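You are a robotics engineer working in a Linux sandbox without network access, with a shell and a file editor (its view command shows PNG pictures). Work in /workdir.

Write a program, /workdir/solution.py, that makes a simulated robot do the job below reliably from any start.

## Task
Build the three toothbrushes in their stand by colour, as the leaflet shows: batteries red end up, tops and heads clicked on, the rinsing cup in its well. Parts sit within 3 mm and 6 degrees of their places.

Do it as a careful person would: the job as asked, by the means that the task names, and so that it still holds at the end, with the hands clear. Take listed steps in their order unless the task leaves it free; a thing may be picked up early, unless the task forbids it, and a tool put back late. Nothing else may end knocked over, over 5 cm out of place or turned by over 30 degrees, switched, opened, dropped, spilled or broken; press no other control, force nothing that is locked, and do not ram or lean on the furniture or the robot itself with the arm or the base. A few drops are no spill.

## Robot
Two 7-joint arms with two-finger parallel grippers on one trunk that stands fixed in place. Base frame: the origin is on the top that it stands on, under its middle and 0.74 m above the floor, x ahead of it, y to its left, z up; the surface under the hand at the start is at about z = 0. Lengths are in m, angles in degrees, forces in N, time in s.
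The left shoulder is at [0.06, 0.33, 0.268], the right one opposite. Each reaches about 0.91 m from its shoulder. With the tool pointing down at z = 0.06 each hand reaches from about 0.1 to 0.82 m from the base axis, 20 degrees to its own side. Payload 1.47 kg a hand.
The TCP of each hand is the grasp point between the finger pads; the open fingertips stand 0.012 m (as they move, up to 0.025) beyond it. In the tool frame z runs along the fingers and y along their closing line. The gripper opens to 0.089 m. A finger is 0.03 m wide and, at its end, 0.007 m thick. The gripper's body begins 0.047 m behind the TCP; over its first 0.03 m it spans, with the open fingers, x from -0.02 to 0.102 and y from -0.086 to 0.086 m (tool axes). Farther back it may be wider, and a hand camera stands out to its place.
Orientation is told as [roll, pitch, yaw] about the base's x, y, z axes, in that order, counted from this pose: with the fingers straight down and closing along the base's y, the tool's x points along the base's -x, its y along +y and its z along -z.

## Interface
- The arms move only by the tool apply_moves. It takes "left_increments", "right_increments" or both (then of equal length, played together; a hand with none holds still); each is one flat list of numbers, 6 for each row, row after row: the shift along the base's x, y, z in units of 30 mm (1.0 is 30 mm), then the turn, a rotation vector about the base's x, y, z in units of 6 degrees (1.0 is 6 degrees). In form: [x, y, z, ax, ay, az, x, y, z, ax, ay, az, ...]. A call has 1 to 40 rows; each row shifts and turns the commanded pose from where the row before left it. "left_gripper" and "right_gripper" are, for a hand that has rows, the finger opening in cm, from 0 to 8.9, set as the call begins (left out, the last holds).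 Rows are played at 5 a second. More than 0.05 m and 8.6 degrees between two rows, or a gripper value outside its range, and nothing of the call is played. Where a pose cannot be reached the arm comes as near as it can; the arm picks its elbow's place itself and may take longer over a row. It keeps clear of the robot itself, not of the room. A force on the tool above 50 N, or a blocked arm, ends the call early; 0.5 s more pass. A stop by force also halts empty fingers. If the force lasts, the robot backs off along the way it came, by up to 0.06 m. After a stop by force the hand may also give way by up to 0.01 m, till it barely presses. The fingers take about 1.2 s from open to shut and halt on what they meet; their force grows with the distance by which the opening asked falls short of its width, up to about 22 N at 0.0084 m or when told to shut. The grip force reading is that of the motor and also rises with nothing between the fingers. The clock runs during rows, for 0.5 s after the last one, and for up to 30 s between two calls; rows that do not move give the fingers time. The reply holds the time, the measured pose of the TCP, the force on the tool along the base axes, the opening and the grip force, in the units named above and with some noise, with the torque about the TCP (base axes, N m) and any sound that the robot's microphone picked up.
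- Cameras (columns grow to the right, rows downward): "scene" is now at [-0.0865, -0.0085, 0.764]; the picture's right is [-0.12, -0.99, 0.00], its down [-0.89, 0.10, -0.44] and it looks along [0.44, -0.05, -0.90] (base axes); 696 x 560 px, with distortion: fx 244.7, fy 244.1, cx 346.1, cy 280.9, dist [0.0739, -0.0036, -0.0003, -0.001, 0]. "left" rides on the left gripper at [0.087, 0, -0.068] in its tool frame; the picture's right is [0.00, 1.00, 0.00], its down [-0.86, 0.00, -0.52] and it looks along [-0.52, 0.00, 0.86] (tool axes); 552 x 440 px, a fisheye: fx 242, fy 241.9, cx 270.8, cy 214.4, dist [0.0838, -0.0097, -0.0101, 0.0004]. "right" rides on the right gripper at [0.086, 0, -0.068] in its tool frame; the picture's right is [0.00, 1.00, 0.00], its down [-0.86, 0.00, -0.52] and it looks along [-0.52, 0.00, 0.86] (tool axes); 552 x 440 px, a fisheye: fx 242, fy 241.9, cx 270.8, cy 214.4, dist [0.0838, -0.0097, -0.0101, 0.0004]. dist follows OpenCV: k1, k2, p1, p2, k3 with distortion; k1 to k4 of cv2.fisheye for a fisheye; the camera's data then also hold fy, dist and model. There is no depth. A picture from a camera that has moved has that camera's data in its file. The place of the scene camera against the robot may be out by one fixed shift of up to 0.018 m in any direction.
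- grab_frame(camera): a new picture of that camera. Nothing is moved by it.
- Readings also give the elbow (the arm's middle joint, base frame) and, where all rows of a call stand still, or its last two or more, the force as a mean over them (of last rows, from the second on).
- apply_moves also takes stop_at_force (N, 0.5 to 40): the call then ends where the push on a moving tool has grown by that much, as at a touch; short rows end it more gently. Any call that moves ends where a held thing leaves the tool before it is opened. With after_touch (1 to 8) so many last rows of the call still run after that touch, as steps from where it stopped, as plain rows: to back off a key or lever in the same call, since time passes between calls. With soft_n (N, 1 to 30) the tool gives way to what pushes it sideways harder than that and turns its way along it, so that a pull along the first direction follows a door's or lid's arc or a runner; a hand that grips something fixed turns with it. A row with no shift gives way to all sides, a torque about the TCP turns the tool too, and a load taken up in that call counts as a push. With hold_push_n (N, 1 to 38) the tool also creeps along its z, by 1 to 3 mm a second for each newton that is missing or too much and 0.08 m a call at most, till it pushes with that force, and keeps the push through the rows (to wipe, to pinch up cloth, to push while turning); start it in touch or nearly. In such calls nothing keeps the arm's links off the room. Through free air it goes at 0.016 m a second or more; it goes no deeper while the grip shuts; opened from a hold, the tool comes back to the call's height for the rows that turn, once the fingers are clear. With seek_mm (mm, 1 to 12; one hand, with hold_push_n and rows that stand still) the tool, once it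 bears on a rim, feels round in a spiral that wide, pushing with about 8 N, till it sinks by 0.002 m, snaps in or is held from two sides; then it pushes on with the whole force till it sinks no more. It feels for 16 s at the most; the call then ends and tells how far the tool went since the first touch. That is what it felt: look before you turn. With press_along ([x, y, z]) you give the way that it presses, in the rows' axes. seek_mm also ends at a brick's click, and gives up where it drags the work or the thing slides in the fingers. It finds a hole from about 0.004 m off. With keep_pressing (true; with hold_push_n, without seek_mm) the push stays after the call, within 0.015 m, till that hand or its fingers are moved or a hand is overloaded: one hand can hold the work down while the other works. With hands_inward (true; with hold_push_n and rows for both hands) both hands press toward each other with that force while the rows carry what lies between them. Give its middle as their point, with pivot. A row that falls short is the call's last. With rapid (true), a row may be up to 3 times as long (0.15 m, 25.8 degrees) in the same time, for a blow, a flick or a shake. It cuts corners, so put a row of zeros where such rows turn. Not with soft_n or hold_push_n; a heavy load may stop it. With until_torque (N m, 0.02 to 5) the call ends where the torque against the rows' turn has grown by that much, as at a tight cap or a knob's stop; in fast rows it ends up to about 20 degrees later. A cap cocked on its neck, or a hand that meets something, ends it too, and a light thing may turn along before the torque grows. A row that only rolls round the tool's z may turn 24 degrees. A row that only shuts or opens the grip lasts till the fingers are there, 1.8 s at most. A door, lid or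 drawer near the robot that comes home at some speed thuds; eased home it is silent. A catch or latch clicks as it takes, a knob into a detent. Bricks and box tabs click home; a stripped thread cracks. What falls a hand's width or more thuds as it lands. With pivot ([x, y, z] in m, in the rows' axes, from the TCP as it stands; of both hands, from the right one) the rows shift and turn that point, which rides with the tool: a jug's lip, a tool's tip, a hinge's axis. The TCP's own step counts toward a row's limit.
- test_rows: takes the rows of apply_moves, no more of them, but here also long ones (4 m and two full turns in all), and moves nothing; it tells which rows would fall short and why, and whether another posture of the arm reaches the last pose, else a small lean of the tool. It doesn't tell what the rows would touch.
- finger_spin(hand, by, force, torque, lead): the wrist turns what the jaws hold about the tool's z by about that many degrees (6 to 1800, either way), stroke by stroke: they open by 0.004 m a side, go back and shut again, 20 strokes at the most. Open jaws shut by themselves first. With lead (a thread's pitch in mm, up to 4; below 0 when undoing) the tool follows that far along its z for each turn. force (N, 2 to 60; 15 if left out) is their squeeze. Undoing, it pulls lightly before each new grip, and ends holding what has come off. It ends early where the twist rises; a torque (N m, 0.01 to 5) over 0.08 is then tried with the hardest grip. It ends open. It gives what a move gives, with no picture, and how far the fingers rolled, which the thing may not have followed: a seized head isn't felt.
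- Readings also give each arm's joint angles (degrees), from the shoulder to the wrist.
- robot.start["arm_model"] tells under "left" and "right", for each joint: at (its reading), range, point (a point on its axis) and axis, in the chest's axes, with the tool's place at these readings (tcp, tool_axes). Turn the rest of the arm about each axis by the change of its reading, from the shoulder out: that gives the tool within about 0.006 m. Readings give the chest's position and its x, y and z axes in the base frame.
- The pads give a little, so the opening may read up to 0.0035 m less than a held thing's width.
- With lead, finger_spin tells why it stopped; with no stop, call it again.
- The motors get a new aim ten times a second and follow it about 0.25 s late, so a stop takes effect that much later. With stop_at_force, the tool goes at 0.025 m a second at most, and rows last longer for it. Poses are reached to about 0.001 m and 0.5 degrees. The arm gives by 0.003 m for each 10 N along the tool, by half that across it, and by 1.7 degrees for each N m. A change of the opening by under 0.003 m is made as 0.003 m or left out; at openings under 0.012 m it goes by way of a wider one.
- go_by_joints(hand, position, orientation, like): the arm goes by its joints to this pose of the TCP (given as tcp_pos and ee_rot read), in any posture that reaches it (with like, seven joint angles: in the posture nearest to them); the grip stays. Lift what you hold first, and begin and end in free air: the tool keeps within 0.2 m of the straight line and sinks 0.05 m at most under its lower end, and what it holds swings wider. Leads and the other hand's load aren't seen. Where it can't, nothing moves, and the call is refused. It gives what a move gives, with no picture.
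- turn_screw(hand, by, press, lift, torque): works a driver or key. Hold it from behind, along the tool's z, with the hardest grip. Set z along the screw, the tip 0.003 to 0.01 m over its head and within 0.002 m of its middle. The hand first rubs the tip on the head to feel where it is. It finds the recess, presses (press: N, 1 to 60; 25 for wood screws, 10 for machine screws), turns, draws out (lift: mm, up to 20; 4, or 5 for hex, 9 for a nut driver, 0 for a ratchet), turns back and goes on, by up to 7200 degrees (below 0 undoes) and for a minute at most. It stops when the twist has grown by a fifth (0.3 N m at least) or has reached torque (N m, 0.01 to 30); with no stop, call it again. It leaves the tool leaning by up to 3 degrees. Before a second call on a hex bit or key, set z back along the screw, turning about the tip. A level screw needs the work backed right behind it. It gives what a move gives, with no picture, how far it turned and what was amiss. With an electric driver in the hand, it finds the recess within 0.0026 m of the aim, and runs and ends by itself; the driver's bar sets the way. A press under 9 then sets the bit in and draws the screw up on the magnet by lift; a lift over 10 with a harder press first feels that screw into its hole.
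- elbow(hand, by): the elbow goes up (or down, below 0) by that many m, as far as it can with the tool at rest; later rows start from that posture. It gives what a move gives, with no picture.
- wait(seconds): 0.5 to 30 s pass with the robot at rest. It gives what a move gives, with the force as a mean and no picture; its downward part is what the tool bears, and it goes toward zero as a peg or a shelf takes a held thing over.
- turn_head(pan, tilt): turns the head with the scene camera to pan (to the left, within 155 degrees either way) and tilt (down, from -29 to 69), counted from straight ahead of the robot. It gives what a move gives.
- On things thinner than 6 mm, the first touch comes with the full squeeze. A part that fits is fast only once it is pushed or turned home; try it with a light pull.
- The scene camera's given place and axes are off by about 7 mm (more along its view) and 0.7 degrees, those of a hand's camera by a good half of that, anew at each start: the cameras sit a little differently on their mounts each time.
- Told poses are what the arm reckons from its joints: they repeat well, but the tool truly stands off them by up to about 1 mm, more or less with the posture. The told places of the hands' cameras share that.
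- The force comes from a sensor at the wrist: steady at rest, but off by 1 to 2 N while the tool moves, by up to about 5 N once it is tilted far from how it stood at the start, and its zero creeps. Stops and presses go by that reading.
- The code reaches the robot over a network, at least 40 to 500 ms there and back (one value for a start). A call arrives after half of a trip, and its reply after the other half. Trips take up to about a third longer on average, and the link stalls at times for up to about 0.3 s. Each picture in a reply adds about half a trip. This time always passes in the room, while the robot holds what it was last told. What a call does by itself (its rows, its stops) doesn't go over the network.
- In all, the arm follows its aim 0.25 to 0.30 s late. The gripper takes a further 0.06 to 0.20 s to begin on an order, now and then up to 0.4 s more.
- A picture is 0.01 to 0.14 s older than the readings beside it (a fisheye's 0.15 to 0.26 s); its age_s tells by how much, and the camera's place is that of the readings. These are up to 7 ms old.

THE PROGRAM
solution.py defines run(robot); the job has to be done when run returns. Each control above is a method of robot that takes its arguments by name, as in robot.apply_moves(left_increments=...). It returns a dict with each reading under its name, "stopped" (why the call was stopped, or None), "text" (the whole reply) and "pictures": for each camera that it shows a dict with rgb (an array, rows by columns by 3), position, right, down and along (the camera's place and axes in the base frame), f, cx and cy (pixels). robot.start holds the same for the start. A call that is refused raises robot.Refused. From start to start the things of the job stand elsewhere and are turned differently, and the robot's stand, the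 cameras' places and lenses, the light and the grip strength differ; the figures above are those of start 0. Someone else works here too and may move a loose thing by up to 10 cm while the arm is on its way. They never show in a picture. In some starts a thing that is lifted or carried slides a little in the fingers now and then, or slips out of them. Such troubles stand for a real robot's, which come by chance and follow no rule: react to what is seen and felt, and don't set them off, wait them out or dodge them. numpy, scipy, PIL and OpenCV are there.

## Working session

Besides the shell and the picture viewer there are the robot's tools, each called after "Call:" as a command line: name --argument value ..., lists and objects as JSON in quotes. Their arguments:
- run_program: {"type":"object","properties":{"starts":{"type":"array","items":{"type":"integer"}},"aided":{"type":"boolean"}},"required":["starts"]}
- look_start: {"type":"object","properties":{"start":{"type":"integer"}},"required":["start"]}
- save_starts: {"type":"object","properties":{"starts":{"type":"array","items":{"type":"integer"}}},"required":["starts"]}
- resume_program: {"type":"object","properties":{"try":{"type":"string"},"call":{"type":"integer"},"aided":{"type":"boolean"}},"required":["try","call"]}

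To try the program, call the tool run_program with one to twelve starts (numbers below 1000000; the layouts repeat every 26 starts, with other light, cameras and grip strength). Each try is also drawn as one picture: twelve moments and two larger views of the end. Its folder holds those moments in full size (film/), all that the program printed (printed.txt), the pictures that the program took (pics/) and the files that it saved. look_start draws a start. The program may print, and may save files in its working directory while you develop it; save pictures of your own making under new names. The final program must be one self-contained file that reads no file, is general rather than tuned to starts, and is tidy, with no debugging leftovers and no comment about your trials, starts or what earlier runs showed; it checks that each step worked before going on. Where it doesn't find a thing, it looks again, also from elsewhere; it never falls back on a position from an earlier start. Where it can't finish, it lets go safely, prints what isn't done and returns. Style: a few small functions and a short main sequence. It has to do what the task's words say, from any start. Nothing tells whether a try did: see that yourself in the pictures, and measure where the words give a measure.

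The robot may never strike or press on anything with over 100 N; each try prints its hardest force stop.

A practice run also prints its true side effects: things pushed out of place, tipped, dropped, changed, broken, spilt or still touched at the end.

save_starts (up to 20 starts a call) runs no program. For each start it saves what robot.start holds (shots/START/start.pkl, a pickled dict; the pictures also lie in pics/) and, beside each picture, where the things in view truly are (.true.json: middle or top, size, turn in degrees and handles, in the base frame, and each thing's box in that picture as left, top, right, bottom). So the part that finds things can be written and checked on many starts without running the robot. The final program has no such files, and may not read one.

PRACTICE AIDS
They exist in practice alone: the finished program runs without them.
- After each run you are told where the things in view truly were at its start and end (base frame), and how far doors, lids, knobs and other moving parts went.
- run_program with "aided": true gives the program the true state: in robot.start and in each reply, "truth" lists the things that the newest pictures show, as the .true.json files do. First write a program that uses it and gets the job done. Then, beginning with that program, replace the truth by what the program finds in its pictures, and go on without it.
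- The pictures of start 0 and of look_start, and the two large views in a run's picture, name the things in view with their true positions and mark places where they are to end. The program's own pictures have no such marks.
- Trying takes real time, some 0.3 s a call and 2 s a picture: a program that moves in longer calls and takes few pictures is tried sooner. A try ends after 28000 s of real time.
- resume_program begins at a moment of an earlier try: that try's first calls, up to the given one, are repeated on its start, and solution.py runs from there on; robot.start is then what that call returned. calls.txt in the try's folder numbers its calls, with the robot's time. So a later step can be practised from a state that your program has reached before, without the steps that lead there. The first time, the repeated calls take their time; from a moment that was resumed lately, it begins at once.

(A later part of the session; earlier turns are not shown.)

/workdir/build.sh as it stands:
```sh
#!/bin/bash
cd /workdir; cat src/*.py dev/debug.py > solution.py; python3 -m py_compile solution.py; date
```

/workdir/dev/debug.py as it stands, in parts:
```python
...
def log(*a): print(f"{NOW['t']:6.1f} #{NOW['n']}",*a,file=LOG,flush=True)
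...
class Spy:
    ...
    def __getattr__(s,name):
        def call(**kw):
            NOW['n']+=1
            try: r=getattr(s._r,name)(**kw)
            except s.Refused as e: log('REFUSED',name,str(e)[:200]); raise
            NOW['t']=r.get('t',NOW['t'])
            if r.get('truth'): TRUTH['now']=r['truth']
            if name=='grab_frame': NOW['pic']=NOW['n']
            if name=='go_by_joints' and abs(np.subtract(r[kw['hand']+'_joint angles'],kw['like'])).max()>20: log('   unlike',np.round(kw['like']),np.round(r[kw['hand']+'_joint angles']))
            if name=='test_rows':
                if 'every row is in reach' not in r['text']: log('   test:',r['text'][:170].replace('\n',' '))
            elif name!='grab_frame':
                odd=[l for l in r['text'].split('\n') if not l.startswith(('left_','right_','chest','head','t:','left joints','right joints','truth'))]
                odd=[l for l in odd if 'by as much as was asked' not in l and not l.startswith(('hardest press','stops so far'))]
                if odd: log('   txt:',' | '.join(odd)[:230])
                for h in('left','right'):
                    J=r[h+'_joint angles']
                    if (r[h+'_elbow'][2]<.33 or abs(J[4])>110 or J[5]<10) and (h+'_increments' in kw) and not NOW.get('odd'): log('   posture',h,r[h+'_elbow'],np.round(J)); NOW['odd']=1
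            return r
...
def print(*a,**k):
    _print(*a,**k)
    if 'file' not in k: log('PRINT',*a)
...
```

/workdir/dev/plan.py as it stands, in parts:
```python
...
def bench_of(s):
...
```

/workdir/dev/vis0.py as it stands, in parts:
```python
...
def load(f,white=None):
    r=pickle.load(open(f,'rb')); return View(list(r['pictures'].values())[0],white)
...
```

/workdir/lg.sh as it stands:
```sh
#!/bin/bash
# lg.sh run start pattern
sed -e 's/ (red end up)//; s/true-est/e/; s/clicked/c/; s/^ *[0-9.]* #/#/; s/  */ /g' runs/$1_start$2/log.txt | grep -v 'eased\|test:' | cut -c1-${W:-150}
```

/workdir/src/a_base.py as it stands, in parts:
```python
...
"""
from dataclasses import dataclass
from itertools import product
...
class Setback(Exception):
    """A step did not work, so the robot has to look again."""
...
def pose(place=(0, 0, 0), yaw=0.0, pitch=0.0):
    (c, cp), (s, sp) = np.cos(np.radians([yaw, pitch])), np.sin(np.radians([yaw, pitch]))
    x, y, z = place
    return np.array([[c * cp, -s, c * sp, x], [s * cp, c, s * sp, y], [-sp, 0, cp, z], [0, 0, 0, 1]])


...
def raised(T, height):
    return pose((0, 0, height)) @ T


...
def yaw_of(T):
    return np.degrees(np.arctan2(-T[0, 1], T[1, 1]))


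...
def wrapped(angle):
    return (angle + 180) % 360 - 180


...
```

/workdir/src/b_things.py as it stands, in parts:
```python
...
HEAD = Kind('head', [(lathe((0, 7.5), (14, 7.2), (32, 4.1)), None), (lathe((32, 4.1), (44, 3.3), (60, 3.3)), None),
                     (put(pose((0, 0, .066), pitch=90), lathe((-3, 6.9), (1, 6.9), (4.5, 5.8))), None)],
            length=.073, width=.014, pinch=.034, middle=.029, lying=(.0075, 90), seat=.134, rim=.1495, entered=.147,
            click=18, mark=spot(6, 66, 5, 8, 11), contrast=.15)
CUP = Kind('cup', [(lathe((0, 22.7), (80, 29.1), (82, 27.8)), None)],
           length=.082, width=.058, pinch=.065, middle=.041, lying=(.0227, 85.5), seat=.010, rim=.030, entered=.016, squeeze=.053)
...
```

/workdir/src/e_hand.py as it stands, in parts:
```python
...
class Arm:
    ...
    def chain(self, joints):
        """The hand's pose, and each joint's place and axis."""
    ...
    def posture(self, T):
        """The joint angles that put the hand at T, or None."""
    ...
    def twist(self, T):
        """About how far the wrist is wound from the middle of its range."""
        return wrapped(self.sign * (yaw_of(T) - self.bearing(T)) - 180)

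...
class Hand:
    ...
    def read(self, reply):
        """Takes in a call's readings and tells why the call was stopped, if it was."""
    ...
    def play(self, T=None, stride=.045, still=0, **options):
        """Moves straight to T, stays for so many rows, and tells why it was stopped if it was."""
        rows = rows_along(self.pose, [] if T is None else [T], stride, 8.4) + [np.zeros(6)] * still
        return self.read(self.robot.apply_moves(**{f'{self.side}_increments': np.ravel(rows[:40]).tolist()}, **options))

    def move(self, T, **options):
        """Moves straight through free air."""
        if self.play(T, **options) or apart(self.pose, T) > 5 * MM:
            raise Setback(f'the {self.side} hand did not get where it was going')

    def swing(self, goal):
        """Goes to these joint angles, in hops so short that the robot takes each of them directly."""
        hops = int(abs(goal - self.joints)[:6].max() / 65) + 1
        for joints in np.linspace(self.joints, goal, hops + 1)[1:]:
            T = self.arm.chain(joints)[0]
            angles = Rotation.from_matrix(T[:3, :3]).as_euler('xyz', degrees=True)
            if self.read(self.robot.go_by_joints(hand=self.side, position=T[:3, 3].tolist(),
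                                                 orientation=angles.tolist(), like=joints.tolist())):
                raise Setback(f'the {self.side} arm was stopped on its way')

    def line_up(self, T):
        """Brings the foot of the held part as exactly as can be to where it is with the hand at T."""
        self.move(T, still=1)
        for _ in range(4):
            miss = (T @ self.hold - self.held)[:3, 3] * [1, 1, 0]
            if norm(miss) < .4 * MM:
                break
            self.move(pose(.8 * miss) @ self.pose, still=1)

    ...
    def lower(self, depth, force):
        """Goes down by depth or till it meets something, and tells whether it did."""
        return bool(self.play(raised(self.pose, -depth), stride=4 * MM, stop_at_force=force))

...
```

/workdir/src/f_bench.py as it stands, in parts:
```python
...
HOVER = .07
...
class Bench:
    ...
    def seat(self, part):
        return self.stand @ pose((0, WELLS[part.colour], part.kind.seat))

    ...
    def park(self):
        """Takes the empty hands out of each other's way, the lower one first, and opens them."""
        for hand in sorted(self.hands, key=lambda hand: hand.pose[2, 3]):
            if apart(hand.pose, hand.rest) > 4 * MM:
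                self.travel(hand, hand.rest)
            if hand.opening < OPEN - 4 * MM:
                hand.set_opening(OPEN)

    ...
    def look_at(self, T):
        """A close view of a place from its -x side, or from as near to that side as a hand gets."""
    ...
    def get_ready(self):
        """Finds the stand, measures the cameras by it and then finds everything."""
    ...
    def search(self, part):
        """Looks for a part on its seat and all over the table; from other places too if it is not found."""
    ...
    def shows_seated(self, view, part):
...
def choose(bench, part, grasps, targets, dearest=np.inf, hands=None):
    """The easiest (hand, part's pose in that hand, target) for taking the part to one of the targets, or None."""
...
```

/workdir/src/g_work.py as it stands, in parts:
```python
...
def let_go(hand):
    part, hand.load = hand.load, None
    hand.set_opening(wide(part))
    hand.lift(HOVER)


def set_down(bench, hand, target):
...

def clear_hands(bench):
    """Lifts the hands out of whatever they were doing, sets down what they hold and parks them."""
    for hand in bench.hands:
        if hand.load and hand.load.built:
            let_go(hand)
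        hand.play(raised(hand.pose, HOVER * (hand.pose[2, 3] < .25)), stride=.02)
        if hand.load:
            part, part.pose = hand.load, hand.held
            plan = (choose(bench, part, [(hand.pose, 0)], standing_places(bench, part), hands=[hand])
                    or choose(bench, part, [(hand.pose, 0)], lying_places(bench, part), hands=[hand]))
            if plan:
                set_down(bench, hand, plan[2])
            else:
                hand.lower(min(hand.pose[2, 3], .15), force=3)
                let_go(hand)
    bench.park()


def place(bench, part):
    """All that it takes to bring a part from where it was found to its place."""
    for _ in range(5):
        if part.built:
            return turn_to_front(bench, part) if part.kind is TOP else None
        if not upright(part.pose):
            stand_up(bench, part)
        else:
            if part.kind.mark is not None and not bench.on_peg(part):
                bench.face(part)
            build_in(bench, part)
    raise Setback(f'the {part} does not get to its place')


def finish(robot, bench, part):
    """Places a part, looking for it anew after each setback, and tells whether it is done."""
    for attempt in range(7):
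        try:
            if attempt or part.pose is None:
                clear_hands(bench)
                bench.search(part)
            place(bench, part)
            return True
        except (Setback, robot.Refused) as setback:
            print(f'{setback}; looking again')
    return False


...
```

```bash
cd /workdir && python3 - <<'E'
p='src/e_hand.py'; s=open(p).read()
old=s[s.index("            if self.read(self.robot.go_by_joints("):s.index("    def line_up")]
new='''            try:
                stopped = self.read(self.robot.go_by_joints(hand=self.side, position=T[:3, 3].tolist(),
                                                            orientation=angles.tolist(), like=joints.tolist()))
            except self.robot.Refused as refusal:
                stopped = refusal
            if stopped:
                raise Setback(f'the {self.side} arm did not get through ({stopped})')

'''
s=s.replace(old,new); open(p,'w').write(s)
p='src/a_base.py'; s=open(p).read()
s=s.replace("from dataclasses import","from contextlib import suppress\nfrom dataclasses import"); open(p,'w').write(s)
p='src/g_work.py'; s=open(p).read()
s=s[:s.index('def finish(')]+'''def finish(bench, part, lost=False):
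    """Places a part, looking for it anew after each setback."""
    for _ in range(7):
        try:
            if lost or part.pose is None:
                clear_hands(bench)
                bench.search(part)
            return place(bench, part)
        except Setback as setback:
            print(f'{setback}; looking again')
            lost = True
    raise Setback(f'the {part} cannot be built in')


def check_result(bench):
    """Looks once more at the heads and the cup, and puts right what is not in its place."""
    for part in bench.parts:
        if part.kind in (HEAD, CUP) and not bench.shows_seated(bench.look_at(bench.seat(part)), part):
            finish(bench, part, lost=True)


def run(robot):
    bench = Bench(robot)
    try:
        bench.get_ready()
        for part in bench.parts:
            finish(bench, part)
        check_result(bench)
    except Setback as setback:
        print(f'giving up: {setback}')
        with suppress(Setback):
            clear_hands(bench)
    missing = ', '.join(str(part) for part in bench.parts if not part.built)
    print(f'not done: {missing}' if missing else 'the toothbrushes are built and the cup is in its well')
'''
open(p,'w').write(s)
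E
./build.sh
```

```text
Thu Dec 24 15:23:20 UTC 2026
```

Call:
run_program --starts '[4,5,8,13,19,23]' --aided true

```text
start 4: the program ran to its end; ended at 1132 s after 722 calls; force stops 0; side effects: none; picture: runs/024_start4/film.png
truly, at the start (base frame, m): toothbrush stand middle [0.198, -0.062, 0.015], turned 14.0 degrees; rinsing cup middle [0.129, -0.43, 0.041], turned -29.0 degrees; blue brush grip middle [0.223, 0.061, 0.037], turned -29.0 degrees; battery middle [0.532, -0.085, 0.025], turned 5.0 degrees; pink brush grip middle [0.384, 0.004, 0.037], turned -16.0 degrees; battery middle [0.419, -0.346, 0.025], turned -155.0 degrees; green brush grip middle [0.479, 0.204, 0.037], turned 177.0 degrees; battery middle [0.327, -0.202, 0.025], turned -99.0 degrees; blue motor top middle [0.402, 0.274, 0.014], turned 41.0 degrees; blue brush head middle [0.535, -0.282, 0.054], turned -101.0 degrees; pink motor top middle [0.351, 0.079, 0.014], turned -52.0 degrees; pink brush head middle [0.525, -0.331, 0.054], turned -101.0 degrees; green motor top middle [0.3, 0.132, 0.014], turned 106.0 degrees; green brush head middle [0.544, -0.232, 0.054], turned -101.0 degrees; parts block middle [0.509, -0.277, 0.016], turned -101.0 degrees; leaflet middle [0.663, 0.066, 0.133], turned -89.0 degrees
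truly, at the end (base frame, m): toothbrush stand middle [0.198, -0.062, 0.015], turned 14.0 degrees; rinsing cup middle [0.285, -0.035, 0.051], turned 44.0 degrees; blue brush grip middle [0.103, -0.082, 0.047], turned -16.0 degrees; pink brush grip middle [0.162, -0.067, 0.047], turned 15.0 degrees; green brush grip middle [0.22, -0.052, 0.047], turned 133.0 degrees; blue motor top middle [0.103, -0.082, 0.113], turned 14.0 degrees; blue brush head middle [0.103, -0.084, 0.171], turned 15.0 degrees; pink motor top middle [0.162, -0.067, 0.113], turned 15.0 degrees; pink brush head middle [0.162, -0.069, 0.171], turned 14.0 degrees; green motor top middle [0.22, -0.052, 0.113], turned 14.0 degrees; green brush head middle [0.22, -0.053, 0.171], turned 14.0 degrees; parts block middle [0.508, -0.277, 0.016], turned -101.0 degrees
the green top is not where it was; looking again
the toothbrushes are built and the cup is in its well

start 5: the program ran to its end; ended at 1028 s after 622 calls; force stops 0; side effects: none; picture: runs/024_start5/film.png
truly, at the start (base frame, m): toothbrush stand middle [0.229, -0.038, 0.015], turned -16.0 degrees; rinsing cup middle [0.166, -0.3, 0.041], turned 88.0 degrees; blue brush grip middle [0.457, 0.004, 0.037], turned 162.0 degrees; battery middle [0.183, -0.159, 0.025], turned -144.0 degrees; pink brush grip middle [0.237, 0.178, 0.037], turned 49.0 degrees; battery middle [0.288, -0.226, 0.025], turned 99.0 degrees; green brush grip middle [0.318, 0.1, 0.037], turned 51.0 degrees; battery middle [0.453, -0.075, 0.025], turned 23.0 degrees; blue motor top middle [0.286, 0.329, 0.014], turned -83.0 degrees; blue brush head middle [0.427, -0.258, 0.054], turned -83.0 degrees; pink motor top middle [0.434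, 0.171, 0.014], turned 144.0 degrees; pink brush head middle [0.433, -0.307, 0.054], turned -82.0 degrees; green motor top middle [0.508, 0.244, 0.014], turned 97.0 degrees; green brush head middle [0.42, -0.208, 0.054], turned -83.0 degrees; parts block middle [0.4, -0.261, 0.016], turned -83.0 degrees; leaflet middle [0.666, 0.045, 0.133], turned -91.0 degrees
truly, at the end (base frame, m): toothbrush stand middle [0.229, -0.038, 0.015], turned -16.0 degrees; rinsing cup middle [0.318, -0.059, 0.051], turned 89.0 degrees; blue brush grip middle [0.137, -0.007, 0.047], turned -156.0 degrees; pink brush grip middle [0.195, -0.024, 0.047], turned 18.0 degrees; green brush grip middle [0.253, -0.04, 0.047], turned 50.0 degrees; blue motor top middle [0.137, -0.007, 0.113], turned -17.0 degrees; blue brush head middle [0.137, -0.009, 0.171], turned -16.0 degrees; pink motor top middle [0.195, -0.024, 0.113], turned -16.0 degrees; pink brush head middle [0.194, -0.026, 0.171], turned -16.0 degrees; green motor top middle [0.253, -0.04, 0.113], turned -16.0 degrees; green brush head middle [0.252, -0.042, 0.171], turned -15.0 degrees; parts block middle [0.4, -0.258, 0.016], turned -82.0 degrees
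the toothbrushes are built and the cup is in its well

start 8: the program ran to its end; ended at 1366 s after 725 calls; force stops 0; side effects: none; picture: runs/024_start8/film.png
truly, at the start (base frame, m): toothbrush stand middle [0.226, 0.132, 0.015], turned 140.0 degrees; rinsing cup middle [0.336, -0.335, 0.041], turned -132.0 degrees; blue brush grip middle [0.336, 0.304, 0.037], turned -108.0 degrees; battery middle [0.125, -0.179, 0.025], turned 115.0 degrees; pink brush grip middle [0.497, 0.326, 0.037], turned 91.0 degrees; battery middle [0.521, -0.064, 0.025], turned -38.0 degrees; green brush grip middle [0.232, 0.499, 0.037], turned -99.0 degrees; battery middle [0.406, 0.051, 0.025], turned 66.0 degrees; blue motor top middle [0.48, 0.404, 0.014], turned 138.0 degrees; blue brush head middle [0.408, -0.183, 0.054], turned -99.0 degrees; pink motor top middle [0.446, 0.233, 0.014], turned 105.0 degrees; pink brush head middle [0.4, -0.232, 0.054], turned -99.0 degrees; green motor top middle [0.361, 0.382, 0.014], turned -116.0 degrees; green brush head middle [0.416, -0.133, 0.054], turned -99.0 degrees; leaflet middle [0.66, 0.115, 0.133], turned -90.0 degrees; parts block middle [0.382, -0.179, 0.016], turned -99.0 degrees
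truly, at the end (base frame, m): toothbrush stand middle [0.226, 0.132, 0.015], turned 140.0 degrees; rinsing cup middle [0.154, 0.188, 0.051], turned 112.0 degrees; blue brush grip middle [0.297, 0.067, 0.047], turned -147.0 degrees; pink brush grip middle [0.252, 0.106, 0.047], turned 36.0 degrees; green brush grip middle [0.207, 0.144, 0.047], turned 161.0 degrees; blue motor top middle [0.297, 0.067, 0.113], turned 140.0 degrees; blue brush head middle [0.299, 0.068, 0.171], turned 140.0 degrees; pink motor top middle [0.252, 0.106, 0.113], turned 138.0 degrees; pink brush head middle [0.253, 0.107, 0.171], turned 140.0 degrees; green motor top middle [0.207, 0.144, 0.113], turned 139.0 degrees; green brush head middle [0.208, 0.145, 0.171], turned 140.0 degrees
the pink battery (red end up) is not seen in its place; looking again
the toothbrushes are built and the cup is in its well

start 13: the program ran to its end; ended at 1360 s after 803 calls; force stops 0; side effects: none; picture: runs/024_start13/film.png
truly, at the start (base frame, m): toothbrush stand middle [0.231, -0.013, 0.015], turned -164.0 degrees; rinsing cup middle [0.147, -0.463, 0.041], turned -26.0 degrees; blue brush grip middle [0.385, 0.176, 0.037], turned -74.0 degrees; battery middle [0.187, -0.127, 0.025], turned 129.0 degrees; pink brush grip middle [0.403, 0.328, 0.037], turned 44.0 degrees; battery middle [0.386, -0.47, 0.025], turned 18.0 degrees; green brush grip middle [0.482, -0.125, 0.037], turned -173.0 degrees; battery middle [0.221, -0.389, 0.025], turned -31.0 degrees; blue motor top middle [0.483, 0.258, 0.014], turned 3.0 degrees; blue brush head middle [0.473, -0.287, 0.054], turned -95.0 degrees; pink motor top middle [0.461, 0.077, 0.014], turned -4.0 degrees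; pink brush head middle [0.468, -0.337, 0.054], turned -95.0 degrees; green motor top middle [0.297, 0.166, 0.014], turned 62.0 degrees; green brush head middle [0.477, -0.237, 0.054], turned -95.0 degrees; parts block middle [0.447, -0.285, 0.016], turned -95.0 degrees; leaflet middle [0.652, -0.157, 0.133], turned -97.0 degrees
truly, at the end (base frame, m): toothbrush stand middle [0.231, -0.013, 0.015], turned -164.0 degrees; rinsing cup middle [0.146, -0.043, 0.051], turned -133.0 degrees; blue brush grip middle [0.327, 0.011, 0.047], turned -101.0 degrees; pink brush grip middle [0.268, -0.007, 0.047], turned -3.0 degrees; green brush grip middle [0.212, -0.024, 0.047], turned -141.0 degrees; blue motor top middle [0.327, 0.011, 0.113], turned -160.0 degrees; blue brush head middle [0.326, 0.012, 0.171], turned -164.0 degrees; pink motor top middle [0.268, -0.007, 0.113], turned -164.0 degrees; pink brush head middle [0.268, -0.006, 0.171], turned -164.0 degrees; green motor top middle [0.212, -0.024, 0.113], turned -163.0 degrees; green brush head middle [0.211, -0.022, 0.171], turned -165.0 degrees; parts block middle [0.445, -0.287, 0.016], turned -95.0 degrees
the blue battery (red end up) is not seen in its place; looking again
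the pink top slipped out of the fingers; looking again
the toothbrushes are built and the cup is in its well

start 19: the program ran to its end; ended at 985 s after 639 calls; force stops 0; side effects: none; picture: runs/024_start19/film.png
truly, at the start (base frame, m): toothbrush stand middle [0.273, 0.11, 0.015], turned 134.0 degrees; rinsing cup middle [0.135, -0.193, 0.041], turned 158.0 degrees; blue brush grip middle [0.453, 0.239, 0.037], turned -173.0 degrees; battery middle [0.292, -0.084, 0.025], turned -147.0 degrees; pink brush grip middle [0.192, 0.379, 0.037], turned -141.0 degrees; battery middle [0.238, -0.059, 0.025], turned -41.0 degrees; green brush grip middle [0.285, 0.316, 0.037], turned 105.0 degrees; battery middle [0.34, -0.291, 0.025], turned -5.0 degrees; blue motor top middle [0.416, 0.482, 0.014], turned -61.0 degrees; blue brush head middle [0.498, -0.168, 0.054], turned -96.0 degrees; pink motor top middle [0.391, 0.302, 0.014], turned 179.0 degrees; pink brush head middle [0.492, -0.218, 0.054], turned -96.0 degrees; green motor top middle [0.438, 0.415, 0.014], turned 89.0 degrees; green brush head middle [0.503, -0.119, 0.054], turned -96.0 degrees; leaflet middle [0.66, 0.094, 0.133], turned -91.0 degrees; parts block middle [0.471, -0.165, 0.016], turned -96.0 degrees
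truly, at the end (base frame, m): toothbrush stand middle [0.273, 0.11, 0.015], turned 134.0 degrees; rinsing cup middle [0.208, 0.172, 0.051], turned -65.0 degrees; blue brush grip middle [0.338, 0.037, 0.047], turned 155.0 degrees; pink brush grip middle [0.296, 0.081, 0.047], turned 158.0 degrees; green brush grip middle [0.255, 0.123, 0.047], turned 59.0 degrees; blue motor top middle [0.338, 0.037, 0.113], turned 135.0 degrees; blue brush head middle [0.339, 0.039, 0.171], turned 134.0 degrees; pink motor top middle [0.296, 0.081, 0.113], turned 133.0 degrees; pink brush head middle [0.298, 0.082, 0.171], turned 134.0 degrees; green motor top middle [0.255, 0.123, 0.113], turned 134.0 degrees; green brush head middle [0.256, 0.124, 0.171], turned 133.0 degrees
the toothbrushes are built and the cup is in its well

start 23: the program ran to its end; ended at 697 s after 419 calls; force stops 0; side effects: tb motor green is still touched; picture: runs/024_start23/film.png
truly, at the start (base frame, m): toothbrush stand middle [0.198, -0.153, 0.015], turned 4.0 degrees; rinsing cup middle [0.408, -0.525, 0.041], turned 22.0 degrees; blue brush grip middle [0.276, 0.052, 0.037], turned -27.0 degrees; battery middle [0.299, -0.024, 0.025], turned 134.0 degrees; pink brush grip middle [0.388, 0.195, 0.037], turned -95.0 degrees; battery middle [0.417, -0.449, 0.025], turned 26.0 degrees; green brush grip middle [0.383, 0.148, 0.037], turned 84.0 degrees; battery middle [0.318, -0.243, 0.025], turned 70.0 degrees; blue motor top middle [0.278, 0.273, 0.014], turned -147.0 degrees; blue brush head middle [0.469, -0.272, 0.054], turned -72.0 degrees; pink motor top middle [0.452, 0.105, 0.014], turned 107.0 degrees; pink brush head middle [0.485, -0.319, 0.054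], turned -72.0 degrees; green motor top middle [0.146, 0.1, 0.014], turned -41.0 degrees; green brush head middle [0.454, -0.224, 0.054], turned -72.0 degrees; leaflet middle [0.653, -0.066, 0.133], turned -87.0 degrees
truly, at the end (base frame, m): toothbrush stand middle [0.198, -0.152, 0.015], turned 4.0 degrees; rinsing cup middle [0.408, -0.525, 0.041], turned 22.0 degrees; blue brush grip middle [0.1, -0.155, 0.047], turned -9.0 degrees; battery middle [0.221, -0.146, 0.071], turned 142.0 degrees; pink brush grip middle [0.16, -0.151, 0.047], turned 2.0 degrees; green brush grip middle [0.22, -0.146, 0.047], turned 74.0 degrees; blue motor top middle [0.1, -0.155, 0.113], turned 2.0 degrees; blue brush head middle [0.469, -0.272, 0.054], turned -72.0 degrees; pink motor top middle [0.16, -0.151, 0.113], turned 4.0 degrees; pink brush head middle [0.485, -0.319, 0.054], turned -72.0 degrees; green motor top middle [0.145, 0.099, 0.233], turned -65.0 degrees; green brush head middle [0.454, -0.224, 0.054], turned -72.0 degrees; parts block middle [0.444, -0.28, 0.016], turned -72.0 degrees
the left arm did not get through (it found no way there; nothing moved); looking again
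the left arm did not get through (it found no way there; nothing moved); looking again
the left arm did not get through (it found no way there; nothing moved); looking again
the left arm did not get through (it found no way there; nothing moved); looking again
the left arm did not get through (it found no way there; nothing moved); looking again
the left arm did not get through (it found no way there; nothing moved); looking again
the left arm did not get through (it found no way there; nothing moved); looking again
giving up: the green top cannot be built in
not done: green top, blue head, pink head, green head, yellow cup
```

```bash
cd /workdir && ./lg.sh 024 23 | tail -42; for s in 4 5 8 13 19; do echo "== $s"; ./lg.sh 024 $s | grep 'txt\|PRINT\|REFUSED\|unlike\|posture\|fallen\|found\|cpu' | grep -v 'heard: snap\|heard: a snap'; done
```

```text
#326 relocated pink top 0.87 (461.4 68.8 16.0) e (1.5 1.0 0.6) tilt 94
#335 set foot (440.1 80.9 0.1) Fz 0.2 o 30.0
#350 relocated pink top 0.97 (439.5 80.3 0.0) e (0.5 -0.3 0.0) tilt 0 dyaw -1
#350 faced pink top 0.83 (439.5 80.3 0.0) e (0.5 -0.3 0.0) tilt 0 dyaw -0
#351 PLAN pink top right cost 2.0 from (44.1 7.7 4.4) tw 99 p -20 to (16.1 -14.8 12.0) tw -2 p -20
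#357 relocated pink top 0.97 (439.7 79.5 0.0) e (0.3 0.5 0.0) tilt 0 dyaw -0
#365 held 0.73 o 30.0 slid (0.1 -0.8 -0.0) e (0.0 -0.2 0.0) tilt 0 dyaw -0
#365 stand 0.93 (0.5 -0.9) -0.6
#368 lowered foot (161.0 -151.0 77.6) Fz 0.4 o 29.7
#369 txt: heard: snap
#369 pressed foot (163.1 -148.2 76.0) Fz 24.7 o 30.0
#375 stand 0.84 (-0.2 0.1) 0.1
#375 seated pink top 0.95 1.00 (159.8 -151.2 76.0) e (0.2 0.2 -0.0) tilt 0 dyaw 0
#385 relocated pink top 0.61 (159.0 -150.9 76.0) e (1.0 -0.1 0.0) tilt 0 dyaw 0
#385 faced pink top 0.65 (159.0 -150.9 76.0) e (1.0 -0.1 0.0) tilt 0 dyaw 1
#386 PLAN green top left cost 4.2 from (14.4 10.2 3.1) tw 17 p -40 to (21.5 12.9 3.3) tw -133 p 54
#392 relocated green top 0.96 (116.7 123.5 16.0) e (1.6 0.9 0.6) tilt 94
#398 REFUSED go_by_joints it found no way there; nothing moved
#398 PRINT the left arm did not get through (it found no way there; nothing moved); looking again
#400 PLAN green top left cost 4.4 from (14.3 10.0 25.0) tw 18 p -40 to (20.9 5.5 3.4) tw -98 p 54
#401 REFUSED go_by_joints it found no way there; nothing moved
#401 PRINT the left arm did not get through (it found no way there; nothing moved); looking again
#403 PLAN green top left cost 4.4 from (14.3 10.0 25.0) tw 18 p -40 to (20.9 5.5 3.4) tw -98 p 54
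#404 REFUSED go_by_joints it found no way there; nothing moved
#404 PRINT the left arm did not get through (it found no way there; nothing moved); looking again
#406 PLAN green top left cost 4.4 from (14.3 10.0 25.0) tw 18 p -40 to (20.9 5.5 3.4) tw -98 p 54
#407 REFUSED go_by_joints it found no way there; nothing moved
#407 PRINT the left arm did not get through (it found no way there; nothing moved); looking again
#409 PLAN green top left cost 4.4 from (14.3 10.0 25.0) tw 18 p -40 to (20.9 5.5 3.4) tw -98 p 54
#410 REFUSED go_by_joints it found no way there; nothing moved
#410 PRINT the left arm did not get through (it found no way there; nothing moved); looking again
#412 PLAN green top left cost 4.4 from (14.3 10.0 25.0) tw 18 p -40 to (20.9 5.5 3.4) tw -98 p 54
#413 REFUSED go_by_joints it found no way there; nothing moved
#413 PRINT the left arm did not get through (it found no way there; nothing moved); looking again
#415 PLAN green top left cost 4.4 from (14.3 10.0 25.0) tw 18 p -40 to (20.9 5.5 3.4) tw -98 p 54
#416 REFUSED go_by_joints it found no way there; nothing moved
#416 PRINT the left arm did not get through (it found no way there; nothing moved); looking again
#416 PRINT giving up: the green top cannot be built in
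#418 PLAN green top left cost 4.4 from (14.3 10.0 25.0) tw 18 p -40 to (20.9 5.5 3.4) tw -98 p 54
#419 REFUSED go_by_joints it found no way there; nothing moved
#419 PRINT not done: green top, blue head, pink head, green head, yellow cup
#419 cpu 56
== 4
#218 txt: the right tool went since the first touch: [0.0025, 0.0004, -0.0347] | stopped in row 8 (right hand): it sank and bears again, or is held fr
#395 PRINT the green top is not where it was; looking again
#427 fallen green top 0.85 taken False (338.4 142.4 15.7) (175.8 94.6) e (-0.6 1.9 1.2) tilt 94
#427 found green top (338.4 142.4 16.0) (176.0 94.0) e (-0.6 2.0 0.6) tilt 94
#450 fallen green top 0.89 taken False (338.7 142.5 16.3) (176.0 94.3) e (-0.9 1.9 0.5) tilt 94
#450 found green top (338.4 142.4 16.0) (176.0 94.0) e (-0.6 2.0 0.6) tilt 94
#722 PRINT the toothbrushes are built and the cup is in its well
#722 cpu 75
== 5
#317 posture left [0.0951, 0.3242, 0.5641] [ 64. -5. -32. 149. 116. 1. 58.]
#622 PRINT the toothbrushes are built and the cup is in its well
#622 cpu 60
== 8
#205 unlike [ 59. -1. 0. 129. 26. 46. -82.] [ 37. -1. 22. 130. 26. 46. -83.]
#214 PRINT the pink battery is not seen in its place; looking again
#245 fallen pink battery 0.80 taken False (407.5 50.8 -0.3) (0.0 0.0) e (-1.5 0.2 0.3) tilt 0
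#245 found pink battery (407.7 50.9 0.0) (0.0 0.0) e (-1.7 0.1 0.0) tilt 0
#282 fallen green battery 0.78 taken False (407.3 50.8 -0.2) (0.0 0.0) e (-1.3 0.2 0.2) tilt 0
#282 found green battery (407.5 50.9 0.0) (0.0 0.0) e (-1.5 0.1 0.0) tilt 0
#725 PRINT the toothbrushes are built and the cup is in its well
#725 cpu 101
== 13
#189 PRINT the blue battery is not seen in its place; looking again
#220 fallen blue battery 0.73 taken False (221.0 -390.2 -0.5) (0.0 0.0) e (0.0 1.2 0.5) tilt 0
#220 found blue battery (221.0 -390.0 0.0) (0.0 0.0) e (-0.0 1.0 0.0) tilt 0
#251 txt: the right tool went since the first touch: [-0.0034, 0.0013, -0.0331] | stopped in row 8 (right hand): it sank and bears again, or is held f
#286 fallen green battery 0.75 taken False (221.0 -390.2 -0.7) (0.0 0.0) e (0.0 1.2 0.7) tilt 0
#286 found green battery (221.1 -390.0 0.0) (0.0 0.0) e (-0.1 1.0 0.0) tilt 0
#451 unlike [ 58. -13. -0. 132. 0. 61. 14.] [ 35. -3. 8. 122. 1. 62. 36.]
#451 txt: heard: thud | stopped (left hand): the held thing left the tool; the commanded pose is now the measured one
#451 PRINT the pink top slipped out of the fingers; looking again
#482 fallen pink top 0.97 taken False (448.1 52.7 -1.2) (0.0 0.0) e (-0.1 1.3 1.2) tilt 0 dyaw -83
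#482 found pink top (447.8 52.7 0.0) (0.0 0.0) e (0.2 1.3 0.0) tilt 0 dyaw -1
#519 txt: the left tool went since the first touch: [0.0051, 0.0004, 0.0007]
#803 PRINT the toothbrushes are built and the cup is in its well
#803 cpu 94
== 19
#505 unlike [ 60. -1. -0. 109. 0. 71. 16.] [ 34. -1. 26. 109. 1. 71. 16.]
#639 PRINT the toothbrushes are built and the cup is in its well
#639 cpu 63
```

```bash
cd /workdir && ./lg.sh 024 8 | awk -F'[# ]' '$2>=195 && $2<=262'; echo; ./lg.sh 024 13 | awk -F'[# ]' '($2>=165 && $2<=262) || ($2>=330 && $2<=560)'
```

```text
#199 relocated pink battery 0.67 (521.5 -63.3 0.0) e (-0.5 -0.7 0.0) tilt 0
#205 unlike [ 59. -1. 0. 129. 26. 46. -82.] [ 37. -1. 22. 130. 26. 46. -83.]
#207 held 0.57 o 14.1 slid (2.1 -0.1 -1.7) e (-1.8 -0.4 2.0) tilt 1
#207 stand 0.85 (0.1 0.0) 0.3
#210 lowered foot (252.8 106.4 51.2) Fz 0.6 o 14.1
#214 stand 0.93 (-0.2 -0.0) 0.0
#214 seated pink battery 0.32 0.90 (253.0 105.0 46.3) e (-1.0 0.0 -0.3) tilt 0
#214 PRINT the pink battery is not seen in its place; looking again
#245 fallen pink battery 0.80 taken False (407.5 50.8 -0.3) (0.0 0.0) e (-1.5 0.2 0.3) tilt 0
#245 found pink battery (407.7 50.9 0.0) (0.0 0.0) e (-1.7 0.1 0.0) tilt 0
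#254 stand 0.93 (1.2 0.7) -0.0
#254 seated pink battery 0.68 1.00 (253.8 105.7 45.7) e (-1.8 -0.7 0.3) tilt 0

#168 PLAN blue battery right cost 0.0 from (38.6 -47.2 6.0) tw 37 p -0 to (32.6 0.9 10.6) tw 36 p -0
#173 relocated blue battery 0.81 (386.1 -471.9 0.0) e (-0.1 1.9 0.0) tilt 0
#182 held 0.69 o 14.1 slid (-1.3 -1.7 -0.8) e (-0.1 1.9 1.0) tilt 1
#182 stand 0.76 (0.9 0.3) 0.1
#185 lowered foot (327.0 9.3 49.3) Fz 0.7 o 14.1
#189 stand 0.91 (-0.3 -0.0) -0.2
#189 seated blue battery 0.35 0.31 (326.5 9.7 46.1) e (0.5 1.3 -0.1) tilt 0
#189 PRINT the blue battery is not seen in its place; looking again
#220 fallen blue battery 0.73 taken False (221.0 -390.2 -0.5) (0.0 0.0) e (0.0 1.2 0.5) tilt 0
#220 found blue battery (221.0 -390.0 0.0) (0.0 0.0) e (-0.0 1.0 0.0) tilt 0
#229 stand 0.92 (0.1 0.5) -0.1
#229 seated blue battery 0.92 1.00 (327.0 10.3 45.4) e (0.0 0.7 0.6) tilt 0
#230 PLAN pink battery right cost 0.5 from (18.7 -12.7 6.0) tw 43 p -0 to (26.9 -0.7 10.6) tw 41 p -0
#236 relocated pink battery 0.78 (187.0 -127.5 0.0) e (0.0 0.5 0.0) tilt 0
#244 held 0.57 o 14.1 slid (-1.1 -1.7 -2.1) e (1.4 1.9 2.7) tilt 1
#244 stand 0.83 (0.2 -0.2) -0.0
#250 lowered foot (269.3 -7.3 81.8) Fz 0.8 o 14.1
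#251 txt: the right tool went since the first touch: [-0.0034, 0.0013, -0.0331] | stopped in row 8 (right hand): it sank and bears again, or is held f
#251 sought foot (264.6 -7.9 48.7) Fz 0.7 o 14.1
#255 stand 0.91 (-0.0 0.2) -0.1
#255 seated pink battery 0.58 0.47 (269.9 -6.9 45.4) e (0.1 0.9 0.6) tilt 0
#335 set foot (439.7 239.6 -2.0) Fz -0.3 o 30.1
#348 relocated blue top 0.97 (438.9 239.8 0.0) e (0.1 0.2 0.0) tilt 0 dyaw -1
#348 faced blue top 0.97 (438.9 239.8 0.0) e (0.1 0.2 0.0) tilt 0 dyaw -0
#349 PLAN blue top left cost 0.2 from (43.9 24.0 4.5) tw -123 p -0 to (32.6 0.9 12.1) tw -8 p -0
#354 relocated blue top 0.94 (438.2 239.5 0.0) e (0.8 0.5 0.0) tilt 0 dyaw -0
#362 held 0.69 o 29.1 slid (-1.5 0.7 -3.1) e (0.0 0.6 1.2) tilt 0 dyaw 3
#362 stand 0.86 (0.2 0.5) -0.0
#369 lowered foot (326.5 8.6 76.7) Fz 0.5 o 29.1
#370 txt: heard: snap
#370 pressed foot (329.4 4.7 75.4) Fz 22.5 o 29.1
#378 stand 0.78 (-0.2 -0.3) -0.1
#378 seated blue top 0.93 1.00 (325.2 9.5 76.3) e (-0.2 1.5 -0.3) tilt 0 dyaw 3
#388 relocated blue top 0.77 (325.4 10.1 76.0) e (-0.4 0.9 0.0) tilt 0 dyaw 3
#388 faced blue top 0.95 (325.4 10.1 76.0) e (-0.4 0.9 0.0) tilt 0 dyaw 0
#389 PLAN pink top left cost 1.5 from (45.0 7.7 2.8) tw 29 p 0 to (43.7 11.8 2.8) tw 59 p 0
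#395 relocated pink top 0.96 (423.9 78.9 16.0) e (0.3 0.9 0.6) tilt 94
#403 set foot (415.0 105.1 16.1) Fz 0.2 o 30.1
#409 PLAN pink top left cost 4.0 from (44.4 12.3 3.1) tw 44 p -40 to (47.1 6.5 3.3) tw 115 p 54
#414 relocated pink top 0.92 (417.2 99.7 16.0) e (0.6 1.7 0.6) tilt 94
#423 set foot (479.8 79.6 -2.2) Fz 1.6 o 29.6
#438 relocated pink top 0.97 (478.8 76.9 0.0) e (-0.8 1.1 0.0) tilt 0 dyaw 19
#438 faced pink top 0.88 (478.8 76.9 0.0) e (-0.8 1.1 0.0) tilt 0 dyaw -2
#439 PLAN pink top left cost 1.4 from (47.9 7.7 4.5) tw 52 p -0 to (26.9 -0.8 12.1) tw 14 p -0
#445 relocated pink top 0.96 (478.2 77.2 0.0) e (-0.2 0.8 0.0) tilt 0 dyaw -2
#451 unlike [ 58. -13. -0. 132. 0. 61. 14.] [ 35. -3. 8. 122. 1. 62. 36.]
#451 txt: heard: thud | stopped (left hand): the held thing left the tool; the commanded pose is now the measured one
#451 PRINT the pink top slipped out of the fingers; looking again
#482 fallen pink top 0.97 taken False (448.1 52.7 -1.2) (0.0 0.0) e (-0.1 1.3 1.2) tilt 0 dyaw -83
#482 found pink top (447.8 52.7 0.0) (0.0 0.0) e (0.2 1.3 0.0) tilt 0 dyaw -1
#489 stand 0.91 (-0.2 0.4) -0.2
#489 seated pink top 0.00 0.17 (268.7 -7.4 76.0) e (179.3 61.4 -76.0) tilt 0 dyaw 58
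#498 relocated pink top 0.96 (448.2 52.9 0.0) e (-0.2 1.1 0.0) tilt 0 dyaw -1
#498 faced pink top 0.86 (448.2 52.9 0.0) e (-0.2 1.1 0.0) tilt 0 dyaw -0
#499 PLAN pink top left cost 1.4 from (44.8 5.3 4.5) tw 50 p -0 to (26.9 -0.7 12.1) tw 14 p -0
#505 relocated pink top 0.96 (447.7 53.1 0.0) e (0.3 0.9 0.0) tilt 0 dyaw -0
#514 held 0.86 o 28.8 slid (-0.2 -2.2 -5.9) e (0.0 0.5 0.2) tilt 0 dyaw 2
#514 stand 0.73 (-0.6 0.1) 0.3
#518 lowered foot (268.5 -7.6 81.6) Fz 0.7 o 28.0
#519 txt: the left tool went since the first touch: [0.0051, 0.0004, 0.0007]
#519 sought foot (273.3 -8.0 82.0) Fz 5.9 o 28.0
#521 held 0.92 o 28.0 slid (0.7 0.0 -4.3) e (0.1 1.1 0.4) tilt 1 dyaw 2
#522 txt: heard: snap
#522 pressed foot (277.8 -13.3 76.1) Fz 25.3 o 28.0
#531 stand 0.75 (-0.4 0.2) -0.1
#531 seated pink top 0.93 1.00 (267.4 -7.0 76.3) e (0.6 1.0 -0.3) tilt 0 dyaw 4
#541 relocated pink top 0.76 (268.0 -7.1 76.0) e (-0.0 1.1 0.0) tilt 0 dyaw 4
#541 faced pink top 0.91 (268.0 -7.1 76.0) e (-0.0 1.1 0.0) tilt 0 dyaw -1
#542 PLAN pink top right cost 2.5 from (26.8 -0.7 12.1) tw -83 p -0 to (26.8 -0.7 12.1) tw -79 p -0
#547 relocated pink top 0.72 (268.4 -7.5 76.0) e (-0.4 1.5 0.0) tilt 0 dyaw -1
```

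```bash
cd /workdir; cat > dev/p5.py <<'E'
from plan import *
b=bench_of(23); h=b.hands[0]; a=h.arm
def P(x,y,z,tw,p):
    T=pose((x,y,z),0,p)
    for _ in range(30): T=pose((x,y,z),yaw_of(T)+.5*wrapped(tw-a.twist(T)),p)
    return T
A,E=P(.143,.10,.25,18,-40),P(.209,.055,.18,-98,54)
q=np.linspace(a.posture(A),a.posture(E),13)
for j in q: T=a.chain(j)[0]; print(j.round(),T[:3,3].round(3),T[:3,2])
E
python3 dev/p5.py
```

```text
[ 58. -12.  -0. 128.  11. 103.  16.] [0.14 0.1  0.25] [ 0.49 -0.42  0.77]
[ 56. -14.  -0. 131.  16. 100.   4.] [0.14 0.1  0.24] [ 0.55 -0.33  0.77]
[ 53. -15.  -0. 134.  20.  97.  -8.] [0.13 0.09 0.23] [ 0.6  -0.24  0.76]
[ 51. -16.  -0. 137.  24.  94. -20.] [0.13 0.08 0.23] [ 0.64 -0.14  0.75]
[ 48. -17.  -0. 140.  28.  91. -33.] [0.13 0.07 0.22] [ 0.67 -0.04  0.74]
[ 46. -19.  -0. 142.  32.  88. -45.] [0.14 0.07 0.22] [0.69 0.06 0.72]
[ 43. -20.  -0. 145.  36.  85. -57.] [0.14 0.06 0.21] [0.69 0.17 0.71]
[ 40. -21.  -0. 148.  41.  82. -69.] [0.15 0.06 0.21] [0.68 0.27 0.69]
[ 38. -22.  -0. 151.  45.  79. -81.] [0.16 0.05 0.2 ] [0.65 0.37 0.66]
[ 35. -23.   0. 154.  49.  76. -93.] [0.17 0.05 0.2 ] [0.61 0.47 0.64]
[  33.  -25.    0.  157.   53.   73. -106.] [0.18 0.05 0.19] [0.55 0.55 0.62]
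[  30.  -26.    0.  159.   57.   70. -118.] [0.2  0.05 0.19] [0.49 0.63 0.6 ]
[  28.  -27.    0.  162.   62.   67. -130.] [0.21 0.06 0.18] [0.41 0.7  0.59]
```

```bash
cd /workdir && python3 - <<'E'
p='src/e_hand.py'; s=open(p).read()
old=s[s.index("    def swing(self"):s.index("    def line_up")]
new='''    def swing(self, goal):
        """Goes to these joint angles in hops so short that the robot takes them directly; by rows where it declines."""
        hops = int(abs(goal - self.joints)[:6].max() / 65) + 1
        for joints in np.linspace(self.joints, goal, hops + 1)[1:]:
            path = [self.arm.chain(between)[0] for between in np.linspace(self.joints, joints, 9)[1:]]
            position, angles = path[-1][:3, 3], Rotation.from_matrix(path[-1][:3, :3]).as_euler('xyz', degrees=True)
            try:
                if self.read(self.robot.go_by_joints(hand=self.side, position=position.tolist(),
                                                     orientation=angles.tolist(), like=joints.tolist())):
                    raise Setback(f'the {self.side} arm was stopped on its way')
            except self.robot.Refused:
                for T in path:
                    self.move(T)

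'''
s=s.replace(old,new); open(p,'w').write(s)
p='src/g_work.py'; s=open(p).read()
old=s[s.index('def clear_hands'):s.index('def place(')]
new='''def put_aside(bench, hand):
    """Sets the held part down on a free place or, if there is no way to one, on whatever is under the hand."""
    part, part.pose = hand.load, hand.held
    for places in (standing_places, lying_places):
        plan = hand.load and choose(bench, part, [(hand.pose, 0)], places(bench, part), hands=[hand])
        if plan:
            with suppress(Setback):
                set_down(bench, hand, plan[2])
    if hand.load:
        any(hand.lower(.1, force=3) for _ in range(4))
        let_go(hand)


def clear_hands(bench):
    """Lifts the hands out of whatever they were doing, sets down what they hold and parks them."""
    for hand in bench.hands:
        if hand.load and (hand.load.built or hand.load.clicked):
            let_go(hand)
        hand.play(raised(hand.pose, HOVER * (hand.pose[2, 3] < .25)), stride=.02)
        if hand.load:
            put_aside(bench, hand)
    bench.park()


'''
s=s.replace(old,new); open(p,'w').write(s)
p='dev/debug.py'; s=open(p).read()
s=s.replace("            NOW['n']+=1\n","            NOW['n']+=1; t0=NOW['t']+min(30,time.process_time()-NOW.get('cpu',0))\n")
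s=s.replace("            NOW['t']=r.get('t',NOW['t'])\n","""            NOW['t']=r.get('t',t0); NOW['cpu']=time.process_time()
            if name=='go_by_joints':
                h=kw['hand']+'_joint angles'; extra=r['t']-t0-1.13-.0196*abs(np.subtract(r[h],NOW.get(h,s.start[h]))).max()
                if extra>1.5: log(f'   slow hop {extra:.1f}',NOW.get(h),r[h])
            for h in('left_joint angles','right_joint angles'):
                if h in r: NOW[h]=r[h]
""").replace(".max()>20: log('   unlike'",".max()>35: log('   unlike'")
open(p,'w').write(s)
E
./build.sh
```

```text
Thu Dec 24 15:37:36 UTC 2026
```

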